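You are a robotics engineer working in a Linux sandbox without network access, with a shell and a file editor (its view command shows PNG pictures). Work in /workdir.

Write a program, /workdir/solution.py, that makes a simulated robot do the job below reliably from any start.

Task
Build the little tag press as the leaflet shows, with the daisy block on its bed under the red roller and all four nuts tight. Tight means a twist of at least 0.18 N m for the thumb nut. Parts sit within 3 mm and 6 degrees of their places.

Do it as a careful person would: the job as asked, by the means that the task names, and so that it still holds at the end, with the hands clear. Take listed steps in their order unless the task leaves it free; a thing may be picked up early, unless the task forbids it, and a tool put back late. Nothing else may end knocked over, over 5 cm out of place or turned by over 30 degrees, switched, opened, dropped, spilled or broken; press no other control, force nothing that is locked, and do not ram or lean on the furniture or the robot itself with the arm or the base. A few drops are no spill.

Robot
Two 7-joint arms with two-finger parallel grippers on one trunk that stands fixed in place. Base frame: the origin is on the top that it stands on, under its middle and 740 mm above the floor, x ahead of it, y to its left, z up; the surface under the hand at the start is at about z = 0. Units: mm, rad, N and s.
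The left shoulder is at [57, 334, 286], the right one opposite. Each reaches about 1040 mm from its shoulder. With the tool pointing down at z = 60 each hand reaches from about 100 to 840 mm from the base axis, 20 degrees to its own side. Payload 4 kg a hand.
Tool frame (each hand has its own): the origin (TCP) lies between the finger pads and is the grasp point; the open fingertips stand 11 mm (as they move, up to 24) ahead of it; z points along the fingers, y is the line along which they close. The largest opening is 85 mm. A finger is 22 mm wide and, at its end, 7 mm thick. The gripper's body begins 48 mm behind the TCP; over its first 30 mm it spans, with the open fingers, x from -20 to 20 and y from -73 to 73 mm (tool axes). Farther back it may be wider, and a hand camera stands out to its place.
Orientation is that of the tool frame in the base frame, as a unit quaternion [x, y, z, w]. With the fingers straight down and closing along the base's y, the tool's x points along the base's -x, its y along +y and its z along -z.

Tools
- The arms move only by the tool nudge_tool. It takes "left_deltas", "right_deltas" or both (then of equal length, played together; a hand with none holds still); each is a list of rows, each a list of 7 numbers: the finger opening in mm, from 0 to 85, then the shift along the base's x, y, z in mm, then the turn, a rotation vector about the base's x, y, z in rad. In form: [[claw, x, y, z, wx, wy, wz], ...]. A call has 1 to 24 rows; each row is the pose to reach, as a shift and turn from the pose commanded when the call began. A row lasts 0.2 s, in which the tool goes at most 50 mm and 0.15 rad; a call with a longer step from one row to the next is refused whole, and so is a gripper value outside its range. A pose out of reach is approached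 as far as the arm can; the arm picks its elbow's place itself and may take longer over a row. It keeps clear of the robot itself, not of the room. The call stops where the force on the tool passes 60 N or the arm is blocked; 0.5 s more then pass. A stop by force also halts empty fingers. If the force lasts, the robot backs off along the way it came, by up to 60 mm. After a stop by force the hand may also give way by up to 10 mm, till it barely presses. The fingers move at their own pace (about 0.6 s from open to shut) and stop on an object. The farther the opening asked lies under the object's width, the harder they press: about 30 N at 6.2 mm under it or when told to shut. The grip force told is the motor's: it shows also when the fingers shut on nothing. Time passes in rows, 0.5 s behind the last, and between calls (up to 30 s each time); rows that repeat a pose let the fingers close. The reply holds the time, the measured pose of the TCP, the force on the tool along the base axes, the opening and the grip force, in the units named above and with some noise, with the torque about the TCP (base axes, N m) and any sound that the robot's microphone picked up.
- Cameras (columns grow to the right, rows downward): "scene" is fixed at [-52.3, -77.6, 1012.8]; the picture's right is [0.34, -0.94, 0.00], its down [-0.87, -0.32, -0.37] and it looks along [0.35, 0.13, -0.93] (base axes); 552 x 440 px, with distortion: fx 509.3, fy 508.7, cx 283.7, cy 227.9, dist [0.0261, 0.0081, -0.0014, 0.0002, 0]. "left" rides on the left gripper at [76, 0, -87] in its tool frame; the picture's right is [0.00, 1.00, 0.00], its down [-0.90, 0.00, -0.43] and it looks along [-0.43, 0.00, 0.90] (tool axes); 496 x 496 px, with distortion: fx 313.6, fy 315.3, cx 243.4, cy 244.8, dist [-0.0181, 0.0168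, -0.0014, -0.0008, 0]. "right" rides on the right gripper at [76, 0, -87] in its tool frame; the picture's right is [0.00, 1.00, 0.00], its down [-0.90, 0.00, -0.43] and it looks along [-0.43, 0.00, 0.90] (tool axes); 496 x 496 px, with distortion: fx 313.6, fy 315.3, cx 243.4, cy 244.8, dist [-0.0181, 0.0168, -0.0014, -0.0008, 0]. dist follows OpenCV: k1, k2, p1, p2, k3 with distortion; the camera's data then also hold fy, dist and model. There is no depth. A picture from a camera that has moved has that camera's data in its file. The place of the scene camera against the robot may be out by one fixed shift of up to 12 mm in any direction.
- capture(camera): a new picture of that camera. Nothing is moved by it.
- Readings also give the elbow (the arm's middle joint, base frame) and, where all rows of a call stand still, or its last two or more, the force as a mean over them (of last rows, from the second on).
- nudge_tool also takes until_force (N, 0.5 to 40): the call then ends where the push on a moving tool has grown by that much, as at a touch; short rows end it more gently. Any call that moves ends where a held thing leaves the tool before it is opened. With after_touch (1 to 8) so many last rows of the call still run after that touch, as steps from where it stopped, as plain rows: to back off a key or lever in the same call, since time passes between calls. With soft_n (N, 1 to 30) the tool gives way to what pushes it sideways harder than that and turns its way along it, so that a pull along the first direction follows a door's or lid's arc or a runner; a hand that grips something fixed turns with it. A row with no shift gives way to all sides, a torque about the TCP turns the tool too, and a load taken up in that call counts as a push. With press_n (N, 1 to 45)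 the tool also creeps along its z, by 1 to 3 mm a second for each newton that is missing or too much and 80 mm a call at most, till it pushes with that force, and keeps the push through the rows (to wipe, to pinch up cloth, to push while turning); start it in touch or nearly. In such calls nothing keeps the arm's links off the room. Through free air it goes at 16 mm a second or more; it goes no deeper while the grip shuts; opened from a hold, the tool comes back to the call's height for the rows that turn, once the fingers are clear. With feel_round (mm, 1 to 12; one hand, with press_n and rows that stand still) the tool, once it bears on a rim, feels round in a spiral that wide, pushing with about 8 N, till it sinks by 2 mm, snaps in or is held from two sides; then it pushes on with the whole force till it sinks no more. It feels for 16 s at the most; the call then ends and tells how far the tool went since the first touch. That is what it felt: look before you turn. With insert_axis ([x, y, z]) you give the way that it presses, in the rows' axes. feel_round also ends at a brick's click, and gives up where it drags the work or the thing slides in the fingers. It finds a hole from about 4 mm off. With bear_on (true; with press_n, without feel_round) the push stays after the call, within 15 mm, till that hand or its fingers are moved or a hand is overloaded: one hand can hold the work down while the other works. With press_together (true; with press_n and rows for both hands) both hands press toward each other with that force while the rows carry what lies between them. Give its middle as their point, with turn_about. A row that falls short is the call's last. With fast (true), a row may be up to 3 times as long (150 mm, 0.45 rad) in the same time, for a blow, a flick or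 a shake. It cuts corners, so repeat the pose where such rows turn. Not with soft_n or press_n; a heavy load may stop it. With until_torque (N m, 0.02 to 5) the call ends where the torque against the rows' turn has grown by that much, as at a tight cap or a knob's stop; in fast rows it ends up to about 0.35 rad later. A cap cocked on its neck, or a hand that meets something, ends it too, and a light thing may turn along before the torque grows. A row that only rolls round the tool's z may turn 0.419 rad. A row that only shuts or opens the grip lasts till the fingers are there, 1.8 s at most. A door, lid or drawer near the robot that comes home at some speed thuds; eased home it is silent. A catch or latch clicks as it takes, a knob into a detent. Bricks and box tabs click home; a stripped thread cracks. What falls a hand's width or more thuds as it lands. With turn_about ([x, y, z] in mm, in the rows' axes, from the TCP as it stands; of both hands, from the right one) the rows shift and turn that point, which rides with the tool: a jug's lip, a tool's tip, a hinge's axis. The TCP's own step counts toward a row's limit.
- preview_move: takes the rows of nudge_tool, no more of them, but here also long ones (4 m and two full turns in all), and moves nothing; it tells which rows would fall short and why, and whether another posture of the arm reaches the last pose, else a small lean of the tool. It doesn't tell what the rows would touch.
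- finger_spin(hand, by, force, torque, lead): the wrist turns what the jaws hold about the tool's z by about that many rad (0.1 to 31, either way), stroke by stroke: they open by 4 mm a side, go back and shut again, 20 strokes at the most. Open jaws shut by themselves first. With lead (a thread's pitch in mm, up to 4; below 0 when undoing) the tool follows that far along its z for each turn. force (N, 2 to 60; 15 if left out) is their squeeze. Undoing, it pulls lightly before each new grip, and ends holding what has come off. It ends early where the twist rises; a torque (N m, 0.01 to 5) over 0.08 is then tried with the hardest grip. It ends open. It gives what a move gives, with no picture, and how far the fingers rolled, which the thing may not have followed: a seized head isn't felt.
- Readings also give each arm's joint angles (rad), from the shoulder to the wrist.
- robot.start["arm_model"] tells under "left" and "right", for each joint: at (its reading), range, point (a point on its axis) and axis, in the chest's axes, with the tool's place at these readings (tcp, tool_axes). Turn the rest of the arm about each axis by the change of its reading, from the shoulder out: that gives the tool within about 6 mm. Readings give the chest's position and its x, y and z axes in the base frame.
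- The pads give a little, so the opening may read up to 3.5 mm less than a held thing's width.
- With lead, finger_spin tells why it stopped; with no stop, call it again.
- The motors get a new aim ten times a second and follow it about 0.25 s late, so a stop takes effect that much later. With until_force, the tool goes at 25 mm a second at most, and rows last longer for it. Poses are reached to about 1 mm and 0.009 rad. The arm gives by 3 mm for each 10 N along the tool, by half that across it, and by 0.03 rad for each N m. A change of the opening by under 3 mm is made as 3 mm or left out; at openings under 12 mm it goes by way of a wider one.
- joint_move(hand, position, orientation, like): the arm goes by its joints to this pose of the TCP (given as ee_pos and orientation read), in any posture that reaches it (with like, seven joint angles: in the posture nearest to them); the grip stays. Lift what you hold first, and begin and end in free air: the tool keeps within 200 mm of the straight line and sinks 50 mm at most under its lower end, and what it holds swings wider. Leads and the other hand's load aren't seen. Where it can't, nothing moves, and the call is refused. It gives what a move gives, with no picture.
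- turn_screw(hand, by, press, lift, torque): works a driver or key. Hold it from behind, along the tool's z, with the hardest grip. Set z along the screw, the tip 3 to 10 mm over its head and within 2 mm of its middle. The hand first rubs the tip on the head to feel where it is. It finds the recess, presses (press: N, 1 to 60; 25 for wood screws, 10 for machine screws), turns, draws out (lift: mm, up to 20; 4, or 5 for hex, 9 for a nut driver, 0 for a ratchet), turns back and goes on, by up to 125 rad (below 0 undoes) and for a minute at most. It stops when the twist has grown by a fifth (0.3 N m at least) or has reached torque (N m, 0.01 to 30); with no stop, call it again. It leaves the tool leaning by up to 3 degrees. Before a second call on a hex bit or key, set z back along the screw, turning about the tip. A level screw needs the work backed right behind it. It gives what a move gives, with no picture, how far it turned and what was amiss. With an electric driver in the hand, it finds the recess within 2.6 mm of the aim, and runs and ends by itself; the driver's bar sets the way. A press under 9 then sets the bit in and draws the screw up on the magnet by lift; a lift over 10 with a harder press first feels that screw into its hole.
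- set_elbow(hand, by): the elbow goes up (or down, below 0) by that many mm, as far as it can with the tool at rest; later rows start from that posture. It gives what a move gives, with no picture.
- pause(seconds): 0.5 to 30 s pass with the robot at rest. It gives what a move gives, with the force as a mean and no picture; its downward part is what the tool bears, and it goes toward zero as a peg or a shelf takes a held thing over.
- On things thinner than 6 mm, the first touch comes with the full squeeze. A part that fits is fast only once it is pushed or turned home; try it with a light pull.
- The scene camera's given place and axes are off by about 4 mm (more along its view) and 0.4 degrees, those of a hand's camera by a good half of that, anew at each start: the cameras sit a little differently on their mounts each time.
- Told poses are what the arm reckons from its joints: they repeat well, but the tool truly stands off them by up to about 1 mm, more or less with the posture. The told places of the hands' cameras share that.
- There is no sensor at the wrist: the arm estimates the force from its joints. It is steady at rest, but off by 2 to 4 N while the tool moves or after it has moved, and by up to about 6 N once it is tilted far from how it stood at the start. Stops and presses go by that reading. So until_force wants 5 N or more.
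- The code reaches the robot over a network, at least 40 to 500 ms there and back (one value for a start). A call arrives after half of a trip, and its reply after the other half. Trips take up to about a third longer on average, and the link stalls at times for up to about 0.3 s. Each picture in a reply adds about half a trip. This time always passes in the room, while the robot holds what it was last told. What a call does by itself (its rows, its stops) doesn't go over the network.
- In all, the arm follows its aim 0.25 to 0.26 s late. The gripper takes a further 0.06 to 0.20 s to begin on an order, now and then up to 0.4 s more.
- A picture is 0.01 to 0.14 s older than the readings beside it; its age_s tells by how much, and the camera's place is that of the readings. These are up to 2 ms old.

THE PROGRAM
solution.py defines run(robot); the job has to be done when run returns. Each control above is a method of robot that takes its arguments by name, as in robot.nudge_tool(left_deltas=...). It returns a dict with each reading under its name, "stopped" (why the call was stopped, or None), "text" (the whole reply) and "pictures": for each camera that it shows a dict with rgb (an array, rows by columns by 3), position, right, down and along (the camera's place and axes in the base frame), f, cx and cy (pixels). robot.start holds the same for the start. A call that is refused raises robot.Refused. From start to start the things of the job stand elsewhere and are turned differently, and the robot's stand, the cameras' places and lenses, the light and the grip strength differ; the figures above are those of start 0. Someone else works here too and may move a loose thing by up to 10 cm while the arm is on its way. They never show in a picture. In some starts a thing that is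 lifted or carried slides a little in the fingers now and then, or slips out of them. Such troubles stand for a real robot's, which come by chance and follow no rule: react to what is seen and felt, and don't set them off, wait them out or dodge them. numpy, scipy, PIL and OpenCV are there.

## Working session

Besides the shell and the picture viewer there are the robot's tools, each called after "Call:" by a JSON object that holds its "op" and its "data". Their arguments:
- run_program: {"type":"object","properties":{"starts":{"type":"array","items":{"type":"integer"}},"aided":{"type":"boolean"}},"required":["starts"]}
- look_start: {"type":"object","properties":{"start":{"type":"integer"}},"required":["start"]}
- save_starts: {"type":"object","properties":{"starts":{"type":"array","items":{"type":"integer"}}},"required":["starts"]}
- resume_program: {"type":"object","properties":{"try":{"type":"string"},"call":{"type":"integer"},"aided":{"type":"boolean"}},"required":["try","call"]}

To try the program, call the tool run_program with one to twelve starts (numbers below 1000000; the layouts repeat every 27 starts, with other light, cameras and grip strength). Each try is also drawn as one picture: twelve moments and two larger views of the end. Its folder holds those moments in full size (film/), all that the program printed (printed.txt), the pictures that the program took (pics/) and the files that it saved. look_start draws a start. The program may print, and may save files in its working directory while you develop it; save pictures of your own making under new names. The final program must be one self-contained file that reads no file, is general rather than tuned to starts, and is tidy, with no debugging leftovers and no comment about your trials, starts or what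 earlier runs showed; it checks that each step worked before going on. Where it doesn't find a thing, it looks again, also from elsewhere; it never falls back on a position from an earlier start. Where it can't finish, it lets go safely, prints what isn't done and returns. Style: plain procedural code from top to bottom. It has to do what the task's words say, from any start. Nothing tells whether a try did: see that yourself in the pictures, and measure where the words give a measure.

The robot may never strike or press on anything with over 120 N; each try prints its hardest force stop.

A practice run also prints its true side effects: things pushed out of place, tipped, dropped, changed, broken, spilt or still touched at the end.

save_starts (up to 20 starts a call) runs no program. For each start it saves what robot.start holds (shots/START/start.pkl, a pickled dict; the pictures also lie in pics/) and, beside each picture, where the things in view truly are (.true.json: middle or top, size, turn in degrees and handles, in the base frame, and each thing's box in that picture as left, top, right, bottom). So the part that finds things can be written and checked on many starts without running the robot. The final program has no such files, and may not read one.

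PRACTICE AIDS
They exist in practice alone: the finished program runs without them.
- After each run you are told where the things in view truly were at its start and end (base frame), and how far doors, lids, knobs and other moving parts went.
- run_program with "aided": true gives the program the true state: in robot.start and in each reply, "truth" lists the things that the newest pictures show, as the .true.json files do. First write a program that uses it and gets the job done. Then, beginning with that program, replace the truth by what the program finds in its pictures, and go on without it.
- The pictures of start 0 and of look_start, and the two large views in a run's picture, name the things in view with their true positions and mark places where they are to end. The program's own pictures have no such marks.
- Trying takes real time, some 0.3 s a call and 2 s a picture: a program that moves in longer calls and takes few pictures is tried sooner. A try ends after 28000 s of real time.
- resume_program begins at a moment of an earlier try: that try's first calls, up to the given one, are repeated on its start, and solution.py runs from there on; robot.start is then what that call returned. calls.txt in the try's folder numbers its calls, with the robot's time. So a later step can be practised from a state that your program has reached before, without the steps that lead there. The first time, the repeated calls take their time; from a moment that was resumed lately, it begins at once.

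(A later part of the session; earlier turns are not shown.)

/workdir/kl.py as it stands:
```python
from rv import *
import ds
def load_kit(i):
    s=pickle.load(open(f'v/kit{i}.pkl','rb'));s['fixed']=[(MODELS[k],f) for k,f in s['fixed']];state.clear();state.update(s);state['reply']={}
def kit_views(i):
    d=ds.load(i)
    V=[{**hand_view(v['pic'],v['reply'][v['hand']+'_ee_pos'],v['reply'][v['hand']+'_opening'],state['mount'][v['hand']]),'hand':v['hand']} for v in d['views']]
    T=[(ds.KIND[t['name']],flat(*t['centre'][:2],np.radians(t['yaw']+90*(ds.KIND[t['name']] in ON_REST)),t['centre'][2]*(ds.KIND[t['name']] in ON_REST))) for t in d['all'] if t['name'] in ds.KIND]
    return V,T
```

```bash
cd /workdir && cat src/h_search.py
```

```text
# ---------------------------------------------------------------- getting about and looking round

KIT = {"frame": 2, "rubber": 1, "steel": 1, "bed": 1, "daisy": 1, "bearing": 2, "nut": 4, "pressure": 2, "bar": 2}
LOOKOUTS = [(330, 120, 430, 3.14), (520, 60, 400, -0.2), (600, 330, 380, 0.1), (330, 400, 430, 0.2)]
FURNITURE_HEIGHT = 320
SURE = 0.31


def load_pose():
    return tool_pose(state["hand"]) @ state["load"][1]


def follow(hand, goal):
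    start = tool_pose(hand)
    if np.linalg.norm((goal - start)[:2, 3]) < 12 and np.linalg.norm(turn_between(start, goal)) < 0.25:
        return move(hand, [goal])
    opening = round(reading(hand, "opening") if state["load"] else state["claw"][hand])
    way = find_way(hand, start, goal, opening, state["load"])
    note("way", hand, way and len(way), way and max(tool[2, 3] for tool in way))  #DEV
    return way is not None and move(hand, way[1:])


def aloft(hand, tool):
    """An easy pose high above this one."""
    root = shoulder(hand)[:2]
    offset = tool[:2, 3] - root
    upright = Rotation.align_vectors([-UP], [tool[:3, 2]])[0].as_matrix() @ tool[:3, :3]
    place = root + unit(offset) * np.clip(np.linalg.norm(offset), 300, 560)
    return pointing_down(*place, 410, yaw_of(upright) + PI)


def travel(hand, goal):
    """Takes a hand, and what it holds, to a pose by a clear way. Tells whether it came there."""
    if hand != state["hand"]:
        if not travel(state["hand"], parked(state["hand"])):
            raise Unfinished("one arm can't make way for the other")
        state["hand"] = hand
    if follow(hand, goal):
        return True
    if state["reply"]["stopped"]:
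        return False
    note("by the joints")  #DEV
    return follow(hand, aloft(hand, tool_pose(hand))) and swing_to(hand, aloft(hand, goal)) and follow(hand, goal)


def scenery(but=None):
    """The known things that can hide others from a camera: the press first, the load last."""
    held = [(MODELS[state["load"][0]], load_pose())] if state["load"] else []
    return press_things(but) + loose_things(but) + state["fixed"][:1] + held


def viewpoints(point, away, seen_from):
    """Hands and tool poses whose camera looks at a point from that far, the best first."""
    choices = []
    for hand in [state["hand"]] if state["load"] else HANDS:
        room = obstacles(hand, known_things())
        for yaw, lean in itertools.product(np.arange(12) * PI / 6, (0, -0.3, 0.3)):
            tool = pointing_down(0, 0, 0, yaw) @ pose(turn=(0, lean, 0))
            eye = point - away * tool[:3, :3] @ unit(MOUNT[:3, 2] - 0.12 * MOUNT[:3, 1])
            tool[:3, 3] = eye - tool[:3, :3] @ MOUNT[:3, 3]
            cost = strain(hand, tool)[0] + 4 * (hand != state["hand"]) + 3 * abs(lean)
            cost += np.linalg.norm(turn_between(tool_pose(hand), tool))
            cost += sum(12 * max(0, 1 - np.linalg.norm(eye - other) / (0.7 * away)) for other in seen_from)
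            if np.isfinite(cost) and clearance(hand, tool, postures(hand, tool)[1][0], 85, room, state["load"]) > 20:
                choices.append((cost + 6 * hidden(point[None] + 15 * UP, eye, scenery())[0], hand, tool))
    return [choice[1:] for choice in sorted(choices, key=lambda choice: choice[0])]


def look_at(point, away, count, earlier=()):
    """Pictures of a place, each from a side that the others don't show."""
    views = []
    for _ in range(count):
        seen_from = [view["camera"][:3, 3] for view in [*earlier, *views]]
        for hand, tool in viewpoints(np.array(point, float), away, seen_from)[:3]:
            if not state["load"]:
                state["claw"][hand] = 85
            if travel(hand, tool):
                views.append(look(hand))
                break
    return views


def survey():
    """Pictures of the whole table from both hands, which begin high up and end parked."""
    views = []
    for hand in HANDS[::-1]:
        lookouts = [pointing_down(x, SIDE[hand] * y, z, SIDE[hand] * yaw) for x, y, z, yaw in LOOKOUTS]
        views += [look(hand) for tool in [*lookouts, parked(hand)] if swing_to(hand, tool)]
        if distance(tool_pose(hand), parked(hand)) > 15:
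            raise Unfinished("an arm can't be parked")
    return views


def mount_cameras(views):
    """Measures how each camera sits on its hand, and corrects these views by it."""
    for hand in HANDS:
        own = [view for view in views if view["hand"] == hand]
        mounts = [mount for mount, _ in sorted(map(calibrate, own), key=lambda entry: -entry[1])[:3]]
        state["mount"][hand] = min(mounts, key=lambda mount: sum(distance(mount, other) for other in mounts))
        note("mount", hand, [mount[:3, 3].round(2).tolist() for mount in mounts])  #DEV
        for view in own:
            view["camera"] = view["tool"] @ state["mount"][hand]


def map_table(views):
    """Notes the table's outline. Returns where the table shows bare."""
    bare = cv2.morphologyEx(np.uint8(seen_through(views, GROUND) > 0), cv2.MORPH_OPEN, np.ones((5, 5), np.uint8))
    _, labels, boxes, _ = cv2.connectedComponentsWithStats(bare)
    outline = np.zeros_like(bare)
    cv2.fillConvexPoly(outline, cv2.convexHull(cv2.findNonZero(np.uint8(labels == 1 + boxes[1:, 4].argmax()))), 1)
    state["table"] = outline > 0
    return bare > 0


def fence_off(leaflet):
    """Points that stand for any furniture round the table, but for the side that the leaflet is read from."""
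    places = GROUND[::5, ::5].reshape(-1, 3)
    inside = GROUND[state["table"]]
    beyond, nearest = cKDTree(inside).query(places)
    outside = (beyond > 25) & (unit(places - inside[nearest]) @ leaflet[:3, 0] > -0.85)
    walls = [places[outside & (beyond < 60)] + height * UP for height in range(0, FURNITURE_HEIGHT, 25)]
    return np.vstack([*walls, places[outside] + FURNITURE_HEIGHT * UP])


def on_table(place):
    return -60 < place[0] < 1000 and abs(place[1]) < 720 and state["table"][cell_of(place)]


def before_leaflet(place):
    ahead, aside, _ = apply(inverse(state["fixed"][0][1]), place)
    return on_table(place) and (ahead < 0 or ahead < 260 and abs(aside) > 210)


def find_kit(views):
    """Finds the base, the leaflet and the parts, and notes how much bare table there is round each place."""
    bare = map_table(views)
    bases = best_sightings(views, "base", [pose()], wanted=on_table)
    if not bases:
        raise Unfinished("the base isn't to be seen")
    state["press"] = bases[0][1]
    leaflet = find_leaflet(views, state["press"])
    state["fence"] = fence_off(leaflet)
    state["fixed"] = [(MODELS["leaflet"], leaflet), (MODELS["stand"], pose()), (MODELS["easels"], leaflet)]
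    for kind, count in KIT.items():
        found = best_sightings(views, kind, [pose((0, 0, ON_REST.get(kind, 0)))], scenery(), before_leaflet)
        note("found", kind, [(round(merit, 2), vec(frame)[[0, 1, 5]].round().tolist()) for merit, frame in found[:count + 1]])  #DEV
        places = [frame for merit, frame in found if merit > 0.7 * SURE][:count]
        state["parts"] += [{"kind": kind, "pose": frame, "seat": None, "failed": []}
                           for frame in places + [None] * (count - len(places))]
        for frame in places:
            bare |= np.linalg.norm(GROUND[..., :2] - frame[:2, 3], axis=2) < MODELS[kind]["radius"] + 15
    rollers = [part["pose"] for part in state["parts"] if part["kind"] in ON_REST and part["pose"] is not None]
    if len(rollers) == 2 and distance(*rollers) < 80:
        state["fixed"].append((MODELS["rest"], flat(*np.mean(rollers, 0)[:2, 3], yaw_of(rollers[0]))))
    bare &= apply(inverse(leaflet), GROUND)[..., 0] < 200
    state["bare"] = CELL * cv2.distanceTransform(np.pad(np.uint8(bare), 1), cv2.DIST_L2, 5)[1:-1, 1:-1]


def first_look():
    for hand in HANDS:
        move(hand, [raised(tool_pose(hand), 400 - tool_pose(hand)[2, 3])])
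    if not swing_to("left", parked("left")):
        raise Unfinished("an arm can't be parked")
    views = survey()
    mount_cameras(views)
    find_kit(views)
    if not measure_press(look_at(state["press"][:3, 3], 280, 1)):
        find_press()


def confirm(view, part):
    """Measures a loose part again. Tells whether the picture shows it where it was thought to be."""
    kind, others = part["kind"], scenery(part)
    colours = colour_map(view, kind)
    guesses = [part["pose"], slide_onto_colour(view, colours, kind, part["pose"])[1]]
    frame, share = max((settle(view, kind, guess, others, 3) for guess in guesses), key=lambda entry: entry[1])
    frame, share = settle(view, kind, frame, others, 1.5)
    match = colour_match(view, colours, kind, frame)
    note("confirm", kind, vec(inverse(part["pose"]) @ frame), share, match)  #DEV
    keep("confirm", view, [(kind, frame)])  #DEV
    if share + 0.3 * match < 0.52:
        return False
    part["pose"] = frame
    return True


def things_near(point, reach):
    return [(shape, frame) for shape, frame in known_things()
            if shape is not MODELS["easels"] and np.linalg.norm(apply(frame, shape["cloud"]) - point, axis=1).min() < reach]


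def identify(views, kind, place, guesses):
    """The pose of a part that these close pictures show near a place, lying in any way, or None."""
    others, middle = things_near(place, 170), MODELS[kind]["middle"]
    resting = best_sightings(views, kind, resting_poses(kind, True), scenery(), lambda spot: np.linalg.norm(spot - place) < 80)
    guesses = [frame @ pose(middle, flip * X) @ pose(-middle)
               for frame in [*guesses, *(frame for _, frame in resting[:3])] for flip in (0, PI)]
    volume, corner, clumps = coloured_places(views, kind, place, 112, others)
    for clump in sorted(clumps[:4], key=lambda clump: np.linalg.norm(clump - place))[:2]:
        guesses += poses_in_volume(volume, corner, kind, clump)
    twins = [apply(frame, middle) for shape, frame in others if shape is MODELS[kind]]
    frames = [brought_to_rest(kind, fit_freely(views, kind, frame, others)) for frame in guesses]
    rated = [(*evidence(views, kind, frame, others), frame) for frame in frames
             if all(np.linalg.norm(apply(frame, middle) - twin) > 12 for twin in twins)]
    rated.sort(key=lambda entry: -entry[0])
    note("identify", kind, len(guesses), [(round(e), round(c, 2), vec(frame).round().tolist()) for e, c, frame in rated[:3]])  #DEV
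    for view in views: keep("identify", view, [(kind, rated[0][2])] if rated else [])  #DEV
    return next((frame for _, certainty, frame in rated if certainty > 0.55), None)


def hunt(part, near=None, guesses=()):
    """Looks for a part that isn't where it was: round a place first, then over the whole table, then on the press."""
    kind, views, checked = part["kind"], [], []
    middle, press = MODELS[kind]["middle"], state["press"][:3, 3]
    part["pose"] = None
    for centre, away in [(near, 300), (near, 420)] * (near is not None) + [(None, 0), (press, 330)]:
        if centre is None:
            state["claw"].update(left=85, right=85)
            views += survey() if travel(state["hand"], parked(state["hand"])) else []
        else:
            views += look_at((*centre[:2], 20), away, 2 if away == 300 else 3, views)
        found = best_sightings(views, kind, resting_poses(kind, True), scenery(), before_leaflet)[:2]
        clumps = [] if centre is None else coloured_places(views, kind, centre, 220, things_near(centre, 330))[2]
        places = [apply(frame, middle) for merit, frame in found if merit > 1.5 * SURE]
        places += [apply(frame, middle) for frame in guesses] + [clump for clump in clumps if before_leaflet(clump)][:2]
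        places += [apply(frame, middle) for merit, frame in found if merit > 0.5 * SURE]
        note("hunt", kind, away, [(round(merit, 2), vec(frame).round().tolist()) for merit, frame in found], np.array(clumps[:3]).tolist())  #DEV
        for place in places:
            if all(np.linalg.norm(place - other) > 35 for other in checked):
                checked.append(place)
                close = look_at(place, 220, 3)
                if np.linalg.norm((place - press)[:2]) < 130:
                    measure_press(close)
                part["pose"] = identify(close, kind, place, guesses) if len(close) > 1 else None
                if part["pose"] is not None:
                    part["failed"] = []
                    return
    raise Unfinished(f"a {NAMES[kind]} can't be found")


def measure_press(views):
    """Measures the press again. Tells whether the pictures show it about where it was thought to be."""
    things, spread = press_things(), (3, 3, 0.1, 1e-4, 1e-4, 0.03)
    others, fits = scenery()[len(things):], []
    for x, y, yaw in itertools.product((0, -4, 4), (0, -4, 4), (0, -0.04, 0.04)):
        start = state["press"] @ flat(x, y, yaw) @ inverse(state["press"])
        motion, share, _ = fit(views, [(shape, start @ frame) for shape, frame in things], spread, others=others)
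        fits.append((share, motion @ start @ state["press"]))
        if share > 0.5:
            break
    share, frame = max(fits, key=lambda entry: entry[0])
    note("press", vec(inverse(state["press"]) @ frame), share, len(fits))  #DEV
    if share > 0.4:
        state["press"] = flat(*frame[:2, 3], yaw_of(frame))
    return share > 0.4


def find_press():
    """Looks for the press where it isn't found in its place."""
    views, old = [], state["press"]
    for _ in range(3):
        views += look_at(old[:3, 3], 400, 1, views)
        for _, frame in best_sightings(views, "base", [pose()], wanted=before_leaflet)[:3]:
            state["press"] = frame if abs(wrap(yaw_of(frame) - yaw_of(old))) < PI / 2 else frame @ flat(0, 0, PI)
            if measure_press(views[-1:]):
                return
        state["press"] = old
    raise Unfinished("the press can't be found")
```

```bash
cd /workdir && cat src/i_work.py src/z_dev.py
```

```text
# ---------------------------------------------------------------- handling the parts

NAMES = {"frame": "side frame", "steel": "steel roller", "bed": "press bed", "daisy": "daisy block",
         "bearing": "bearing block", "rubber": "rubber roller", "pressure": "pressure block", "bar": "bridge bar",
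         "nut": "thumb nut"}
OVER_STUDS = 163
NUT_TWIST = 0.22


def tool_for(place):
    """The tool pose that brings the load to this place."""
    return place @ inverse(state["load"][1])


def fit_load(view, in_hand, spread):
    frame = view["tool"] @ in_hand
    motion, share, _ = fit([view], [(MODELS[state["load"][0]], frame)], spread, view["tool"], scenery()[:-1])
    return share, inverse(view["tool"]) @ motion @ frame


def gauge_load(view):
    """Measures a gripped part while it still stands, and how far from there the camera alone would put it."""
    kind, in_hand = state["load"]
    share, in_hand = fit_load(view, in_hand, (1.5, 0.5, 0.05, 0.01, 0.003, 0.02))
    seen_share, seen = fit_load(view, in_hand, (2, 0.5, 3, 0.01, 0.02, 0.02))
    note("gauge", kind, vec(in_hand @ inverse(state["load"][1])), share, vec(seen @ inverse(in_hand)), seen_share)  #DEV
    keep("gauge", view, [(kind, view["tool"] @ in_hand)])  #DEV
    state["load"] = kind, in_hand
    state["bias"] = seen @ inverse(in_hand) if distance(seen, in_hand) < 5 else pose()


def measure_load(view):
    """Measures how the load sits in the fingers. Tells whether it is seen there, about as it was gripped."""
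    kind, seen = state["load"][0], state["bias"] @ state["load"][1]
    firm = fit_load(view, seen, (0.5, 0.5, 0.05, 0.01, 0.005, 0.02))
    slides = [pose((x, 0, z), turn * Y) for x in (0, -5, 5) for z in (0, 5, 11, 18) for turn in (0, -0.15, 0.15)]
    loose = max((fit_load(view, slide @ seen, (3, 0.5, 3, 0.01, 0.1, 0.02)) for slide in slides[:1 if firm[0] > 0.75 else None]),
                key=lambda entry: entry[0])
    slid = loose[1] @ inverse(firm[1])
    changed = distance(slid, pose()) > 1.5 or np.linalg.norm(turn_between(pose(), slid)) > 0.015
    share, seen = loose if changed and loose[0] > firm[0] + 0.05 else firm
    note("load", kind, vec(firm[1] @ inverse(state["bias"] @ state["load"][1])), firm[0], vec(slid), loose[0], "SLID" * (seen is loose[1]))  #DEV
    keep("load", view, [(kind, view["tool"] @ seen)])  #DEV
    if share < 0.3:
        return False
    state["load"] = kind, inverse(state["bias"]) @ seen
    slid = state["load"][1] @ state["plan"]["grip"]
    return distance(slid, pose()) < 7 and np.linalg.norm(turn_between(pose(), slid)) < 0.15


def lift_out(hand, place):
    """Lifts the load straight up till nothing is round it any more. Tells whether it came free."""
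    kind, start, room = state["load"][0], tool_pose(hand), obstacles(hand, press_things())
    hemmed = [height for height in range(30, 160, 10) if part_gap(kind, raised(place, height), room) < 3]
    if not hemmed:
        return move(hand, [raised(start, 30)], step=10)
    return move(hand, [raised(start, hemmed[-1] + 20)], step=5, until_force=20)


def take(plan):
    """Grips a part as planned and lifts it. Tells whether it is in the fingers."""
    part, hand, grip, width = plan["part"], plan["hand"], plan["grip"], plan["width"]
    planned = plan["from"] @ grip
    state["claw"][hand] = open_width(width)
    if not travel(hand, backed_off(planned)):
        part["failed"].append((hand, planned))
        return False
    part["pose"] = plan["from"]
    if not confirm(look(hand), part):
        hunt(part, part["pose"][:3, 3])
        return False
    place = part["pose"]
    goal = place @ grip
    if distance(goal, planned) > 6 or np.linalg.norm(turn_between(planned, goal)) > 0.15:
        return False
    move(hand, [backed_off(goal, 45), goal], step=5, until_force=10)
    off = inverse(tool_pose(hand)) @ goal
    note("at grip", vec(off), np.array(reading(hand, "ft_force")))  #DEV
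    if distance(off, pose()) < 3 and -4 < set_claw(hand, 0) - width < 3:
        note("gripped", reading(hand, "opening"), reading(hand, "gripper_force"))  #DEV
        in_hand = pose(off[:3, 3] * (1, 0, 1), turn_between(pose(), off) * Y) @ inverse(grip)
        state.update(plan=plan, load=(part["kind"], in_hand))
        part["pose"] = None
        gauge_load(look(hand))
        if lift_out(hand, place):
            return True
        move(hand, [goal], step=5, until_force=10)
    note("bad grip", reading(hand, "opening"))  #DEV
    state["load"] = None
    set_claw(hand, open_width(width))
    move(hand, [backed_off(tool_pose(hand))], step=15)
    failed = [*part["failed"], (hand, goal)]
    hunt(part, place[:3, 3])
    part["failed"] = failed
    return False


def let_go(hand):
    """Opens a little, draws back and opens wider."""
    width, state["load"] = reading(hand, "opening"), None
    set_claw(hand, width + 8)
    move(hand, [backed_off(tool_pose(hand), 18)], step=8)
    state["claw"][hand] = open_width(width)
    move(hand, [backed_off(tool_pose(hand), BACK_OFF - 18)], step=25)


def set_down(hand, part, place):
    """Stands the load on the table. Tells whether it is there."""
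    if not travel(hand, raised(tool_for(place), 20)):
        return False
    measure_load(look(hand))
    goal = raised(tool_for(place), max(0, 0.5 - lowest(tool_for(place), round(reading(hand, "opening")))))
    if move(hand, [raised(goal, 6)], step=5, until_force=10):
        move(hand, [raised(goal, -1)], step=1.5, until_force=6)
    note("set down", vec(inverse(place) @ load_pose()))  #DEV
    if tool_pose(hand)[2, 3] - goal[2, 3] > 5:
        state["bare"] = np.minimum(state["bare"], np.linalg.norm(GROUND - place[:3, 3], axis=2) - 50)
        move(hand, [raised(goal, 40)], step=15)
        return False
    let_go(hand)
    part["pose"], part["failed"] = place, []
    return True


def put_away(hand, part):
    """Frees the hand of its load on a bare place nearby; where there is none, on whatever is under it."""
    room, width = obstacles(hand, known_things()), round(reading(hand, "opening"))
    for attempt in range(5):
        places, here = np.reshape(relay_places(part, load_pose()), (-1, 4, 4)), tool_pose(hand)
        tools = tool_for(places)
        costs = 10 * tools[:, 2, 2] - 8 * places[:, 2, 2] + np.maximum(0, -lowest(tools, width))
        costs += [distance(here, tool) / 30 + 2 * np.linalg.norm(turn_between(here, tool)) for tool in tools]
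        costs += strain(hand, tools, backed_off(tools), raised(tools, 40)) if len(tools) else 0
        clear = (places[k] for k in np.argsort(costs) if np.isfinite(costs[k]) and grip_gap(hand, tools[k], width, room) > 3)
        if any(set_down(hand, part, place) for place in itertools.islice(clear, attempt, attempt + 1)):
            return
    height = underside(tool_pose(hand), width, state["load"])
    move(hand, [raised(tool_pose(hand), -height - 2)], step=5, until_force=8)
    place = load_pose()
    let_go(hand)
    hunt(part, place[:3, 3])


def hover(hand, seat, height):
    """Holds the load that high over its seat and measures both. Tells whether all is as it should be."""
    move(hand, [raised(tool_for(state["press"] @ seat), height)], step=5, until_force=14)
    view = look(hand)
    shown = measure_load(view) and measure_press([view])
    note("hover", vec(inverse(state["press"] @ seat) @ load_pose()))  #DEV
    return shown


def insert(hand, kind, seat):
    """Lowers the load into its seat. Tells whether it got all the way down."""
    entry, stop = ENTRY[kind] - seat[2, 3], state["plan"]["let go"]
    stages = [(entry + 3, 3, 10), (max(entry - 8, stop + 2), 2, 7)] + [(stop + 8, 5, 10)] * int(entry > stop + 17)
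    stages.append((stop if stop and kind != "nut" else stop - 3, 1.5, 6))
    down = seat[2, 3] + stop + np.clip(entry - stop - 2.5, 2, 3.5)
    for aside in (0, 0, 1.2, -1.2):
        if not (hover(hand, seat, entry + 16) and hover(hand, seat, entry + 9)):
            break
        goal = tool_for(state["press"] @ seat) @ pose((aside, 0, 0))
        all(move(hand, [raised(goal, height)], step=step, until_force=force) for height, step, force in stages)
        if down < load_pose()[2, 3] < down + 20:
            measure_load(look(hand))
        note("down", vec(inverse(state["press"] @ seat) @ load_pose()), np.array(reading(hand, "ft_force")))  #DEV
        if load_pose()[2, 3] < down:
            return True
        move(hand, [raised(tool_pose(hand), ENTRY[kind] + 16 - load_pose()[2, 3])], step=8)
    move(hand, [raised(tool_pose(hand), max(0, OVER_STUDS - load_pose()[2, 3]))], step=10)
    return False


def bring(hand, kind, seat):
    """Carries the load to a place high over its seat. Returns the seat, turned as suits the arm, or None."""
    for _ in range(3):
        choices = seat_choices(hand, kind, seat, state["load"][1])
        if not choices:
            return None
        seat = choices[0][1]
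        if not travel(hand, raised(tool_for(state["press"] @ seat), OVER_STUDS - seat[2, 3])):
            return None
        view, expected = look(hand), state["press"]
        if not measure_load(view):
            return None
        if not measure_press([view]):
            find_press()
        elif distance(expected, state["press"]) < 8:
            return seat
    return None


def look_down_at(hand, part, seat):
    """Rises over the press and measures a part near its seat. Returns its pose, or None where it isn't seen there."""
    move(hand, [raised(tool_pose(hand), max(0, 205 - tool_pose(hand)[2, 3]))])
    view, kind = look(hand), part["kind"]
    measure_press([view])
    fits = []
    for height in (0, 5) if kind == "nut" else (0,):
        place = raised(state["press"] @ seat, height)
        spread = (1, 1, 1, 0.02, 0.02, 1e-4 if kind == "nut" else 0.02)
        motion, share, count = fit([view], [(MODELS[kind], place)], spread, place, scenery(part))
        fits.append((share * min(1, count / 25), motion @ place))
    share, frame = max(fits, key=lambda entry: entry[0])
    note("in seat", kind, vec(inverse(state["press"] @ seat) @ frame), share)  #DEV
    keep("seat", view, [(kind, frame)])  #DEV
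    return frame if share > 0.5 else None


def lies_in(part, seat):
    """Whether a part's measured pose is that of this seat, either way round. A nut may still be up on its thread."""
    if part["pose"] is None:
        return False
    off, kind = inverse(state["press"] @ seat) @ part["pose"], part["kind"]
    axes = [2] if kind == "nut" else [0] if kind in ON_REST else [0, 2]
    in_line = all(abs(off[axis, axis]) > np.cos(0.1 if kind == "nut" else 0.06) for axis in axes)
    upright = off[2, 2] > 0 or kind in ("bar", *ON_REST)
    shift = apply(off, MODELS[kind]["middle"]) - MODELS[kind]["middle"]
    return in_line and upright and np.linalg.norm(shift[:2]) < 2 and -3 < shift[2] < (8 if kind == "nut" else 2.6)


def build_in(hand, part, seat):
    """Leaves the load in its seat, and measures where it then lies."""
    seat = bring(hand, part["kind"], seat)
    if seat is not None and insert(hand, part["kind"], seat):
        let_go(hand)
        part["pose"] = look_down_at(hand, part, seat)
        if not lies_in(part, seat):
            hunt(part, (state["press"] @ seat)[:3, 3], [state["press"] @ seat])


def carry_out(plan, seat):
    """Takes a part and brings it to the seat or to the place that the plan names. Finds it again if it falls."""
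    part, hand = plan["part"], plan["hand"]
    note("== plan", part["kind"], hand, plan["cost"], vec(plan["from"]), vec(plan["grip"]), plan["relay"] is not None and vec(plan["relay"]))  #DEV
    try:
        if take(plan) and measure_load(look(hand)):
            test_drop(plan, seat)  #DEV
            if plan["relay"] is None:
                build_in(hand, part, seat)
            else:
                set_down(hand, part, plan["relay"])
        if state["load"]:
            note("put away")  #DEV
            put_away(hand, part)
    except Slipped:
        near, state["load"] = load_pose()[:3, 3], None
        note("SLIPPED", near, extras(state["reply"]))  #DEV
        set_claw(hand, open_width(plan["width"]))
        move(hand, [backed_off(tool_pose(hand), 50)], step=5, until_force=15)
        place = state["press"] @ seat
        hunt(part, near, [place] * int(np.linalg.norm((near - place[:3, 3])[:2]) < 40))


def loose_parts(kind=None):
    return [part for part in state["parts"] if part["seat"] is None and kind in (None, part["kind"])]


def plan_aside(part):
    """A plan to move a part to a place on the table from where it can be fetched later, or None."""
    return plan_grip(part, dict(STEPS)[part["kind"]][0], relay=True, direct=False)


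def choose(kind, seat):
    """The easiest plan to bring a loose part of this kind nearer to its seat, or to clear the way to one."""
    if all(part["pose"] is None for part in loose_parts(kind)):
        rollers = [part["pose"][:3, 3] for part in loose_parts() if part["kind"] in ON_REST and part["pose"] is not None]
        hunt(loose_parts(kind)[0], rollers[0] if rollers and kind in ON_REST else None)
    found = [part for part in loose_parts(kind) if part["pose"] is not None]
    plans = [plan for part in found if stands_upright(part) and (plan := plan_grip(part, seat))]
    if min((plan["cost"] for plan in plans), default=np.inf) > RELAY_COST:
        plans += [plan for part in found if (plan := plan_grip(part, seat, True, stands_upright(part)))]
    if not plans and kind in ON_REST:
        lying = brought_to_rest(kind, found[0]["pose"])
        for roll in (0.26, -0.26, 0.44, -0.44):
            found[0]["pose"] = lying @ pose(turn=roll * X)
            plans += filter(None, [plan_aside(found[0])])
        found[0]["pose"] = lying
    neighbours = [part for part in loose_parts() if part["pose"] is not None and part is not found[0]]
    for part in sorted(neighbours, key=lambda part: distance(part["pose"], found[0]["pose"])):
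        if not plans and distance(part["pose"], found[0]["pose"]) < 150:
            plans += filter(None, [plan_aside(part)])
    if not plans:
        raise Unfinished(f"no hand can take a {NAMES[kind]}")
    return min(plans, key=lambda plan: plan["cost"])


def clear_round_press():
    """Moves those parts aside that the hands could no longer reach once the press has grown."""
    for part in loose_parts():
        earlier = [(MODELS[kind], state["press"] @ seat) for kind, seats in
                   itertools.takewhile(lambda step: step[0] != part["kind"], STEPS) for seat in seats]
        if part["pose"] is not None and not plan_grip(part, None, in_the_way=earlier) and (plan := plan_aside(part)):
            carry_out(plan, dict(STEPS)[part["kind"]][0])


def install(kind, seat):
    """Puts one part of this kind into this seat. Returns that part."""
    for _ in range(20):
        for part in loose_parts(kind):
            if lies_in(part, seat):
                off = inverse(state["press"]) @ part["pose"]
                part["seat"] = flat(*off[:2, 3], yaw_of(off), seat[2, 3]) if kind == "bed" else seat
                return part
        carry_out(choose(kind, seat), seat)
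    raise Unfinished(f"a {NAMES[kind]} won't go into its place")


def spin_down(hand):
    """Spins the nut between the fingers down and wrings it home. Tells whether it then bears the twist."""
    rolled = 0
    while rolled < 50:
        reply = command("finger_spin", hand=hand, by=31, force=15, torque=NUT_TWIST, lead=1.0)
        note("spin", extras(reply), vec(inverse(state["press"]) @ tool_pose(hand))[:3])  #DEV
        rolled = np.inf if reply["stopped"] else rolled + max(reply.get("fingers rolled", 0), 8)
    nut_yaw(hand)  #DEV
    for _ in range(2):
        set_claw(hand, 0)
        command("nudge_tool", **{hand + "_deltas": [[0, 0, 0, 0, 0, 0, -0.05 * k] for k in range(1, 7)]})
        set_claw(hand, 34)
        command("nudge_tool", **{hand + "_deltas": [[34, 0, 0, 0, 0, 0, 0.1 * k] for k in range(1, 4)]})
        nut_yaw(hand)  #DEV
    reply = command("finger_spin", hand=hand, by=3, force=15, torque=NUT_TWIST)
    note("check", extras(reply))  #DEV
    nut_yaw(hand)  #DEV
    return "torque asked for" in str(reply["stopped"])


def tighten(part):
    """Screws a nut that sits on its stud down till it is tight."""
    grip, seat = grips("nut")[0][0], part["seat"]
    for _ in range(4):
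        choices = [(cost + 5 * (hand != state["hand"]) + np.linalg.norm(turn_between(tool_pose(hand), state["press"] @ turned @ grip)),
                    hand, turned) for hand in HANDS for cost, turned in seat_choices(hand, "nut", seat, inverse(grip))]
        _, hand, turned = min(choices, key=lambda choice: choice[0])
        state["claw"][hand] = 34
        if not travel(hand, raised(state["press"] @ turned @ grip, 55)):
            continue
        place = look_down_at(hand, part, seat)
        if place is not None:
            goal = raised(state["press"] @ turned @ grip, np.clip(place[2, 3] - seat[2, 3], 1, 5))
            tight = move(hand, [raised(goal, 25), goal], step=5, until_force=10) and spin_down(hand)
            place = look_down_at(hand, part, seat)
            if tight and place is not None and place[2, 3] < seat[2, 3] + 2.5:
                return
    raise Unfinished("a thumb nut won't get tight")


def withdraw():
    """Sets down what is still held and parks the working hand."""
    hand = state["hand"]
    with contextlib.suppress(Unfinished, Slipped, state["robot"].Refused):
        if state["load"]:
            put_away(hand, state["plan"]["part"])
    state["load"] = None
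    with contextlib.suppress(Unfinished, state["robot"].Refused):
        travel(state["hand"], parked(state["hand"]))


def run(robot):
    state.update(robot=robot, start=robot.start, reply=robot.start, hand="left", load=None, parts=[], fixed=[],
                 claw={hand: 85.0 for hand in HANDS}, mount={hand: MOUNT for hand in HANDS})
    to_do = [(kind, seat) for kind, seats in STEPS for seat in seats]
    try:
        if not resumed():  #DEV
            first_look()
            clear_round_press()
        while to_do:
            kind, seat = to_do[0]
            if checkpoint(kind, seat): to_do.pop(0); continue  #DEV
            if kind == "daisy":
                seat = raised(next(part["seat"] for part in state["parts"] if part["kind"] == "bed"), 10)
            part = install(kind, seat)
            if kind == "nut":
                tighten(part)
            to_do.pop(0)
        print("The press is built.")
    except (Unfinished, robot.Refused) as reason:
        print(f"Stopped: {reason}. Not done:", ", ".join(NAMES[kind] for kind, _ in to_do))
    if "fence" in state:
        withdraw()




import pickle, time, traceback, base64, zlib
LOG = open('log.txt', 'w')
DEV = {'calls': 0, 'truth': [], 'views': open('views.pkl', 'wb'), 'n': 0}
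KIND = {'tag press base': 'base', 'side frame': 'frame', 'bearing block': 'bearing', 'pressure block': 'pressure', 'bridge bar': 'bar', 'steel roller': 'steel', 'rubber roller': 'rubber', 'press bed': 'bed', 'daisy relief block': 'daisy', 'thumb nut': 'nut'}
np.set_printoptions(suppress=True, linewidth=200)
def note(*a): print(f"{DEV['calls']:4d} {state['reply']['t']:6.0f}", *[np.round(x, 2) if isinstance(x, (float, np.floating, np.ndarray)) else x for x in a], file=LOG, flush=True)
def vec(m): return np.r_[m[:3, 3], np.degrees(Rotation.from_matrix(m[:3, :3]).as_rotvec())]
def extras(r): return {k: (v[:75] if isinstance(v, str) and k == 'stopped' else v) for k, v in r.items() if not k.startswith(('left_', 'right_', 'chest', 'truth', 'text', 'pictures')) and k != 't' and 'allow a turn' not in k}
def keep(tag, view, things):
    pickle.dump(dict(tag=tag, call=view.get('call'), things=things, press=state.get('press'), load=state['load'], parts=[dict(p) for p in state['parts']]), DEV['views']); DEV['views'].flush()
_command, _look, _run = command, look, run
def command(name, **a):
    DEV['calls'] += 1
    try: r = _command(name, **a)
    except state['robot'].Refused as e: note('REFUSED', name, str(e)[:200]); raise
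    except Slipped: note('   heard', state['reply'].get('heard')); raise
    if 'truth' in r and name == 'capture':
        for t in r['truth']:
            k = KIND.get(t['name'], t['name'])
            key = (k, tuple(t['centre']), t.get('yaw'))
            held = state['load'] and state['load'][0] == k and np.linalg.norm(np.subtract(t['centre'], load_pose()[:3, 3])) < 90
            if not held and not any(o[0] == k and np.abs(np.subtract(o[1], key[1])).max() < 1.5 for o in DEV['truth']):
                DEV['truth'].append(key); note('   TRUTH', *key, t.get('size'))
    if r.get('heard'): note('   SOUND', r['heard'])
    return r
def look(hand):
    v = _look(hand); v['call'] = DEV['calls']
    pickle.dump(dict(tag='view', call=v['call'], view={k: x for k, x in v.items() if k not in ('image', 'rgb', 'blockers')}), DEV['views']); DEV['views'].flush()
    return v
def pack():
    s = {k: v for k, v in state.items() if k not in ('robot', 'reply', 'fixed', 'start', 'bare', 'fence')}
    s['start'] = {k: state['start'][k] for k in ('arm_model', 'chest position')}
    s['fixed'] = [([k for k in MODELS if MODELS[k] is m][0], f) for m, f in state['fixed']]
    s['bare'] = np.uint8(np.minimum(state['bare'], 250)); s['fence'] = np.int16(state['fence'])
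    return zlib.compress(pickle.dumps((s, DEV['calls'], DEV['n'])))
def resumed():
    if not RESUME: return False
    s, DEV['calls'], DEV['skip'] = pickle.loads(zlib.decompress(base64.b64decode(RESUME)))
    s['fixed'] = [(MODELS[k], f) for k, f in s['fixed']]; s['bare'] = np.float32(s['bare'])
    state.update(s); command('pause', seconds=0.5)
    return True
def checkpoint(kind, seat):
    DEV['n'] += 1
    if DEV['n'] < DEV.get('skip', 0) or DEV['n'] > LAST: return True
    note('######## step', DEV['n'], kind, 'cpu', round(time.process_time()))
    open(f"state{DEV['n']}_{DEV['calls']}.bin", 'wb').write(pack())
    return False
def nut_yaw(hand):
    if 'truth' in state['start'] or 'truth' in state['robot'].start:
        r = command('capture', camera=hand); here = tool_pose(hand)[:2, 3]
        note('   nut yaw', [t['yaw'] for t in r['truth'] if t['name'] == 'thumb nut' and np.linalg.norm(np.subtract(t['centre'][:2], here)) < 10])
def test_drop(plan, seat):
    """practice only: lets the load fall near the press"""
    if not DROP or plan['relay'] is not None or DEV.get('dropped') == DEV['n']: return
    rng = DEV.setdefault('rng', np.random.default_rng(int(abs(state['robot'].start['right_ee_pos'][0] * 1000 + state['robot'].start['left_ee_pos'][1] * 10))))
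    DEV['dropped'] = DEV['n']
    if rng.random() > DROP: return
    hand, kind = plan['hand'], plan['part']['kind']
    seat = seat_choices(hand, kind, seat, state['load'][1])[0][1]
    way = find_way(hand, tool_pose(hand), raised(tool_for(state['press'] @ seat), OVER_STUDS - seat[2, 3]), round(reading(hand, 'opening')), state['load'])
    if not way: return
    near = [k for k, t in enumerate(way) if np.all(np.abs(apply(inverse(state['press']), (t @ state['load'][1])[:3, 3])[:2]) < (135, 105))]
    k = rng.choice(near); move(hand, way[1:k + 1] or way[:1])
    note('TEST DROP', vec(inverse(state['press']) @ load_pose()))
    load, state['load'] = state['load'], None
    set_claw(hand, open_width(plan['width'])); state['load'] = load
    raise Slipped
def run(robot):
    try: _run(robot)
    except Exception: note(traceback.format_exc()); print(traceback.format_exc()[-400:])
    note('end')
```

```bash
cd /workdir && cat pl.py; cat rv.py; cat build.py; cat kit.py | head -60
```

```text
from kl import *
import time
def setup(i):
    load_kit(i)
    for h in HANDS: fake_pose(h,parked(h))
def go(h,goal,opening,load=None):
    t0=time.time();s=tool_pose(h);w=find_way(h,s,goal,opening,load);fake_pose(h,goal)
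    if w is None: pickle.dump((h,s,goal,opening,load,[dict(p) for p in state['parts']]),open(f'/tmp/noway{CUR}.pkl','wb'))
    return ('NOWAY' if w is None else f'{len(w)}:{max(p[2,3] for p in w):.0f}')+(f'[{time.time()-t0:.0f}s]' if time.time()-t0>2.5 else '')
def simulate(verbose=True):
    rel=[]
    def fake(plan,seat): print('   aside',plan['part']['kind'],plan['from'][:2,3].round(),plan['relay'][:2,3].round());plan['part']['pose']=plan['relay']
    import rv;rv.carry_out=fake;clear_round_press()
    for kind,seats in STEPS:
        for seat in seats:
            for attempt in range(5):
                t0=time.time()
                try: pl=choose(kind,seat)
                except Unfinished:
                    loose=[p for p in state['parts'] if p['kind']==kind and p['seat'] is None]
                    pickle.dump([dict(p) for p in state['parts']],open(f'/tmp/noplan{CUR}.pkl','wb'))
                    print('  ',kind,'NO PLAN',[p['pose'][:2,3].round() for p in loose]);loose[0]['seat']=seat;break
                h=pl['hand'];part=pl['part'];part['pose']=pl['from'];t1=time.time()-t0;kind_=part['kind']
                s=''
                if h!=state['hand']: s+='park '+go(state['hand'],parked(state['hand']),85);state['hand']=h
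                T=part['pose']@pl['grip'];w=pl['width'];load=(kind_,inverse(pl['grip']))
                gap=grip_gap(h,T,w,obstacles(h,known_things(part)))
                s+=' to '+go(h,backed_off(T),open_width(w));fake_pose(h,raised(T,30));P=part['pose'];part['pose']=None;state['plan']=pl
                if pl['relay'] is None:
                    c,S=seat_choices(h,kind,seat,load[1])[0];G=raised(state['press']@S@pl['grip'],163-seat[2,3])
                    state['load']=load;s+=' carry '+go(h,G,w,load);part['seat']=S;fake_pose(h,raised(G,max(0,205-G[2,3])))
                else:
                    G=pl['relay']@pl['grip'];state['load']=load;s+=' relay '+go(h,raised(G,20),w,load)+str(pl['relay'][:2,3].round());part['pose']=pl['relay'];fake_pose(h,backed_off(G));rel.append(kind_[:3]+f"{np.degrees(np.arccos(-T[2,2])):.0f}")
                state['load']=None
                if verbose or 'NOWAY' in s or '[' in s.split('relay')[0] or gap<2 or t1>20:
                    print('  ',kind_,h[0],P[:2,3].round(),f"cost {pl['cost']:.1f} tilt {np.degrees(np.arccos(-T[2,2])):.0f} gap {gap:.1f} room {postures(h,T)[2][0]:.2f} {t1:.0f}s",s,flush=True)
                if part['seat'] is not None: break
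    print('   relays',*rel)
if __name__=='__main__':
    for CUR in map(int,sys.argv[2:]):
        print(CUR);setup(CUR);simulate(sys.argv[1]=='v')
"""review a run offline"""
import pickle,sys,glob,json,numpy as np,cv2
exec(''.join(open(f).read() for f in sorted(glob.glob('src/[a-y]_*.py'))))
np.set_printoptions(suppress=True,linewidth=200)
def note(*a): print(*[np.round(x,2) if isinstance(x,(float,np.floating,np.ndarray)) else x for x in a])
def vec(m): return np.r_[m[:3,3],np.degrees(Rotation.from_matrix(m[:3,:3]).as_rotvec())]
def keep(*a): pass
def records(run):
    out=[]
    with open(f'runs/{run}/views.pkl','rb') as f:
        while True:
            try: out.append(pickle.load(f))
            except EOFError: return out
def get_views(run,mount=None):
    V={}
    for r in records(run):
        if r['tag']=='view': V[r['call']]=r['view']
    mounts={v['hand']:inverse(v['tool'])@v['camera'] for v in V.values()}
    files=sorted((f for f in glob.glob(f'runs/{run}/pics/*.png') if not f.split('/')[-1].startswith('000_')),key=lambda f:int(f.split('/')[-1].split('_')[0]))
    files=[f for f in files if 'scene' not in f][-len(V):]
    for (c,v),file in zip(V.items(),files):
        if np.allclose(inverse(v['tool'])@v['camera'],MOUNT): v['camera']=v['tool']@mounts[v['hand']]
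        v['file']=file;v['call']=c
    return V
def wake(v):
    if 'rgb' not in v:
        v['rgb']=cv2.imread(v['file'])[:,:,::-1].copy();v['image']=cv2.GaussianBlur(v['rgb'].astype(np.float32),(0,0),0.7)
        v['blockers']=[(finger_solids(v['opening']),v['tool'])]
    return v
def restore(run,call=None,step=None):
    import zlib
    fs=sorted(glob.glob(f'runs/{run}/state*.bin'),key=lambda f:int(f.split('_')[-1][:-4]))
    f=[f for f in fs if (int(f.split('_')[-1][:-4])<=call if step is None else f'state{step}_' in f)][-1]
    s,_,_=pickle.loads(zlib.decompress(open(f,'rb').read()))
    s['fixed']=[(MODELS[k],f) for k,f in s['fixed']];s['bare']=np.float32(s['bare']);state.update(s);state['reply']={}
    if call:
        R=[r for r in records(run) if r['tag']!='view' and r['call']<=call]
        if R: state.update(press=R[-1]['press'],parts=R[-1]['parts'],load=R[-1]['load'])
def fake_pose(h,tool,opening=85):
    j,e,r=postures(h,tool)
    state['reply'].update({h+'_ee_pos':tool[:3,3].tolist(),h+'_orientation':Rotation.from_matrix(tool[:3,:3]).as_quat().tolist(),h+'_elbow':e[0],h+'_joint angles':j[0],h+'_opening':opening})
def overlay(v,things,centre=None,half=248,size=496,gamma=0.8,label=''):
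    wake(v);th=[(MODELS[k] if isinstance(k,str) else k,p) for k,p in things]
    u=np.array([248,248.]) if centre is None else project(v,np.array(centre,float))
    s=size/(2*half);M=np.array([[s,0,size/2-s*u[0]],[0,s,size/2-s*u[1]]])
    im=cv2.warpAffine(v['rgb'][:,:,::-1],M,(size,size),flags=cv2.INTER_CUBIC)
    im=(255*(im/255.)**gamma).astype(np.uint8)
    for i,(sh,p) in enumerate(th):
        e=visible_edges(v,sh,p,th[:i]+th[i+1:])
        if not len(e): continue
        px=project(v,edge_points(e,p,v['camera'][:3,3])[0])@M[:,:2].T+M[:,2]
        for q in px: cv2.circle(im,(int(q[0]*8),int(q[1]*8)),7,[(0,255,0),(255,255,0),(0,255,255)][i%3],-1,cv2.LINE_AA,3)
    cv2.putText(im,label or str(v.get('call')),(4,16),0,0.55,(0,0,255),2)
    return im
def sheet(ims,n,name='/tmp/s.png'):
    while len(ims)%n: ims=ims+[ims[0]*0]
    cv2.imwrite(name,np.vstack([np.hstack(ims[i:i+n]) for i in range(0,len(ims),n)]))
if __name__=='__main__':
    run=sys.argv[1];V=get_views(run);R=records(run);ims=[]
    for c in sys.argv[2:]:
        z=c.endswith('z');c=int(c.rstrip('z'));th=[t for r in R if r['tag']!='view' and r['call']==c for t in r['things']]
        cen=apply(th[0][1],MODELS[th[0][0]]['middle']) if z else None
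        ims.append(overlay(V[c],th,cen,110 if z else 248))
    sheet(ims,min(3,len(ims)))
"""python build.py final | dev [last=N] [resume=path]"""
import sys,glob,base64,re
opt=dict(a.split('=') for a in sys.argv[2:])
text=''.join(open(f).read() for f in sorted(glob.glob('src/[a-y]_*.py')))
if sys.argv[1]=='final':
    text=text.replace('''        if not resumed():  #DEV\n            first_look()\n            clear''','''        first_look()\n        clear''')
    text=''.join(l for l in text.splitlines(True) if '#DEV' not in l)
else:
    text+=open('src/z_dev.py').read()+f"LAST={opt.get('last',99)}\nDROP={opt.get('drop')}\nRESUME={base64.b64encode(open(opt['resume'],'rb').read()) if 'resume' in opt else None}\n"+opt.get('extra','')
compile(text,'solution.py','exec')
open(opt.get('out','solution.py'),'w').write(text.rstrip()+'\n')
print(len(text.splitlines()),'lines')
"""runs the survey vision on the saved survey pictures -> v/kit{i}.pkl"""
from rv import *
import ds,time
def note(*a):
    if a[0]=='found': out.append(a)
import rv;rv.note=note
for i in (list(map(int,sys.argv[1:])) or ds.starts()):
    d=ds.load(i);out=[];t0=time.time()
    state.clear();state.update(start=d['start'],hand='left',load=None,parts=[],fixed=[],claw={h:85. for h in HANDS},mount={h:MOUNT for h in HANDS})
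    V=[{**hand_view(v['pic'],v['reply'][v['hand']+'_ee_pos'],v['reply'][v['hand']+'_opening'],MOUNT),'hand':v['hand']} for v in d['views']]
    mount_cameras(V);find_kit(V)
    T=[(ds.KIND[t['name']],np.array(t['centre'])) for t in d['all'] if t['name'] in ds.KIND]
    err=[(p['kind'],round(min(np.linalg.norm(c[:2]-p['pose'][:2,3]) for k,c in T if k==p['kind'])) if p['pose'] is not None else 999) for p in state['parts']]
    print(i,' '.join(f"{a[1][:3]} {a[2][KIT[a[1]]-1][0]:.2f}/{a[2][KIT[a[1]]][0] if len(a[2])>KIT[a[1]] else 0:.2f}" for a in out),[e for e in err if e[1]>3],len(state['fence']),round(time.time()-t0),flush=True)
    s=dict(state);s['fixed']=[([k for k in MODELS if MODELS[k] is m][0],f) for m,f in s['fixed']];s['start']={k:s['start'][k] for k in('arm_model','chest position')}
    pickle.dump(s,open(f'v/kit{i}.pkl','wb'))
```

```bash
cd /workdir && export OMP_NUM_THREADS=1 OPENBLAS_NUM_THREADS=1 && (time timeout 550 python pl.py v 6 > /tmp/p6.txt 2>&1) 2>/tmp/t6 & 
cd /workdir && export OMP_NUM_THREADS=1 OPENBLAS_NUM_THREADS=1 && time timeout 550 python pl.py v 1 > /tmp/p1.txt 2>&1; wait; cat /tmp/p6.txt /tmp/t6 /tmp/p1.txt
```

```text
6
   frame r [ 543. -454.] cost 8.1 tilt 0 gap 30.0 room 0.91 0s park 3:430 to 18:430 carry 28:253
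   frame r [ -3. 121.] cost 25.5 tilt 0 gap 30.0 room 0.75 3s  to 23:253 relay 29:184[ 450. -120.]
   frame l [ 450. -120.] cost 2.0 tilt 0 gap 30.0 room 0.96 0s park 29:430 to 47:430 carry 20:253
   steel l [189.  10.] cost 7.0 tilt 0 gap 3.9 room 0.34 0s  to 14:253 carry 19:206
   bed r [ 557. -213.] cost 8.8 tilt 0 gap 30.0 room 0.74 0s park 55:430 to 23:430 carry 15:184
   daisy l [ 361. -133.] cost 3.9 tilt 0 gap 9.1 room 1.08 0s park 21:430 to 46:430 carry 12:189
   bearing l [374. -64.] cost 0.0 tilt 0 gap 27.1 room 0.90 0s  to 11:205 carry 11:228
   bearing r [ 648. -231.] cost 26.5 tilt 0 gap 25.0 room 1.02 3s park 50:430 to 31:430 relay 17:118[ 430. -100.]
   bearing l [ 430. -100.] cost 1.5 tilt 0 gap 30.0 room 1.09 0s park 29:430 to 45:430 carry 15:222
   rubber l [141.  57.] cost 11.2 tilt 0 gap 4.7 room 0.15 0s  to 16:222 carry 18:184
   pressure l [354.  -6.] cost 0.0 tilt 0 gap 15.1 room 0.68 0s  to 13:205 carry 23:206
   pressure r [118. 192.] cost 26.5 tilt 0 gap 21.6 room 0.77 2s park 50:430 to 54:430 relay 26:96[370. -20.]
   pressure l [370. -20.] cost 1.5 tilt 0 gap 12.3 room 0.75 0s park 33:430 to 40:430 carry 17:206
   bar l [127. -83.] cost 0.0 tilt 0 gap 16.2 room 0.58 0s  to 11:205 carry 10:189
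   bar r [ 449. -337.] cost 28.7 tilt 0 gap 9.9 room 0.48 2s park 50:430 to 18:430 relay 21:74[290.  20.]
   bar l [290.  20.] cost 1.8 tilt 0 gap 30.0 room 0.47 0s park 35:430 to 33:430 carry 17:189
   nut l [ 450. -158.] cost 0.0 tilt 0 gap 30.0 room 1.00 1s  to 13:205 carry 15:190
   nut r [ 688. -197.] cost 4.1 tilt 0 gap 30.0 room 0.83 1s park 59:430 to 35:430 carry 22:190
   nut r [ 709. -429.] cost 6.6 tilt 0 gap 30.0 room 0.68 1s  to 27:206 carry 33:206
   nut r [ 436. -387.] cost 8.6 tilt 0 gap 30.0 room 0.45 0s  to 18:206 carry 19:190
   relays fra0 bea0 pre0 bar0

real	0m30.512s
user	0m29.627s
sys	0m0.483s
1
   frame l [701. 420.] cost 0.1 tilt 0 gap 30.0 room 0.70 0s  to 27:430 carry 18:253
   frame l [103. 476.] cost 44.2 tilt 55 gap 30.0 room 0.33 2s  to 29:253 relay 28:140[390. 540.]
   frame l [390. 540.] cost 0.1 tilt 0 gap 30.0 room 0.53 0s  to 17:162 carry 25:253
   steel l [850. 268.] cost 50.0 tilt 45 gap 3.2 room 0.28 1s  to 24:253 relay 13:96[710. 380.]
   steel l [710. 380.] cost 0.0 tilt 0 gap 30.0 room 0.73 0s  to 13:98 carry 13:184
   bed r [117. 204.] cost 28.2 tilt 0 gap 24.5 room 1.04 2s park 21:430 to 53:430 relay 22:96[210.  20.]
   bed l [210.  20.] cost 2.2 tilt 0 gap 12.1 room 0.37 0s park 34:430 to 35:430 carry 24:184
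   daisy l [239. 139.] cost 7.8 tilt 0 gap 30.0 room 0.07 0s  to 15:205 carry 20:206
   bearing l [453. 171.] cost 0.0 tilt 0 gap 13.1 room 0.61 0s  to 14:205 carry 9:228
   bearing l [369. 171.] cost 0.5 tilt 0 gap 25.4 room 0.36 0s  to 9:222 carry 14:228
   rubber l [911. 300.] cost 57.0 tilt 27 gap 1.5 room 0.25 5s  to 17:222 relay 14:96[710. 360.]
   rubber l [710. 360.] cost 0.0 tilt 0 gap 30.0 room 0.74 0s  to 5:108 carry 12:184
   pressure l [480. 455.] cost 0.0 tilt 0 gap 16.7 room 0.65 0s  to 9:205 carry 14:206
   pressure l [661. 266.] cost 1.5 tilt 0 gap 10.2 room 1.05 0s  to 9:205 carry 11:206
   bar l [607. 458.] cost 0.0 tilt 0 gap 30.0 room 1.12 0s  to 9:205 carry 13:189
   bar l [342. 316.] cost 5.8 tilt 0 gap 23.0 room 0.14 0s  to 10:205 carry 10:206
   nut l [362. 423.] cost 2.4 tilt 0 gap 30.0 room 0.24 1s  to 11:205 carry 11:206
   nut l [319. 198.] cost 4.9 tilt 0 gap 28.0 room 0.17 1s  to 15:206 carry 11:190
   nut r [270. 261.] cost 26.8 tilt 0 gap 30.0 room 0.99 12s park 22:430 to 59:430 relay 11:74[410. 180.]
   nut l [410. 180.] cost 1.8 tilt 0 gap 12.5 room 0.45 1s park 53:430 to 24:430 carry 10:206
   nut r [22. 99.] cost 27.1 tilt 0 gap 11.6 room 0.62 5s park 25:430 to 48:430 relay 23:74[410. 180.]
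   nut l [410. 180.] cost 1.8 tilt 0 gap 12.5 room 0.45 0s park 53:430 to 24:430 carry 12:190
   relays fra55 ste45 bed0 rub27 nut0 nut0
real	0m44.776s
user	1m13.878s
sys	0m0.878s
```

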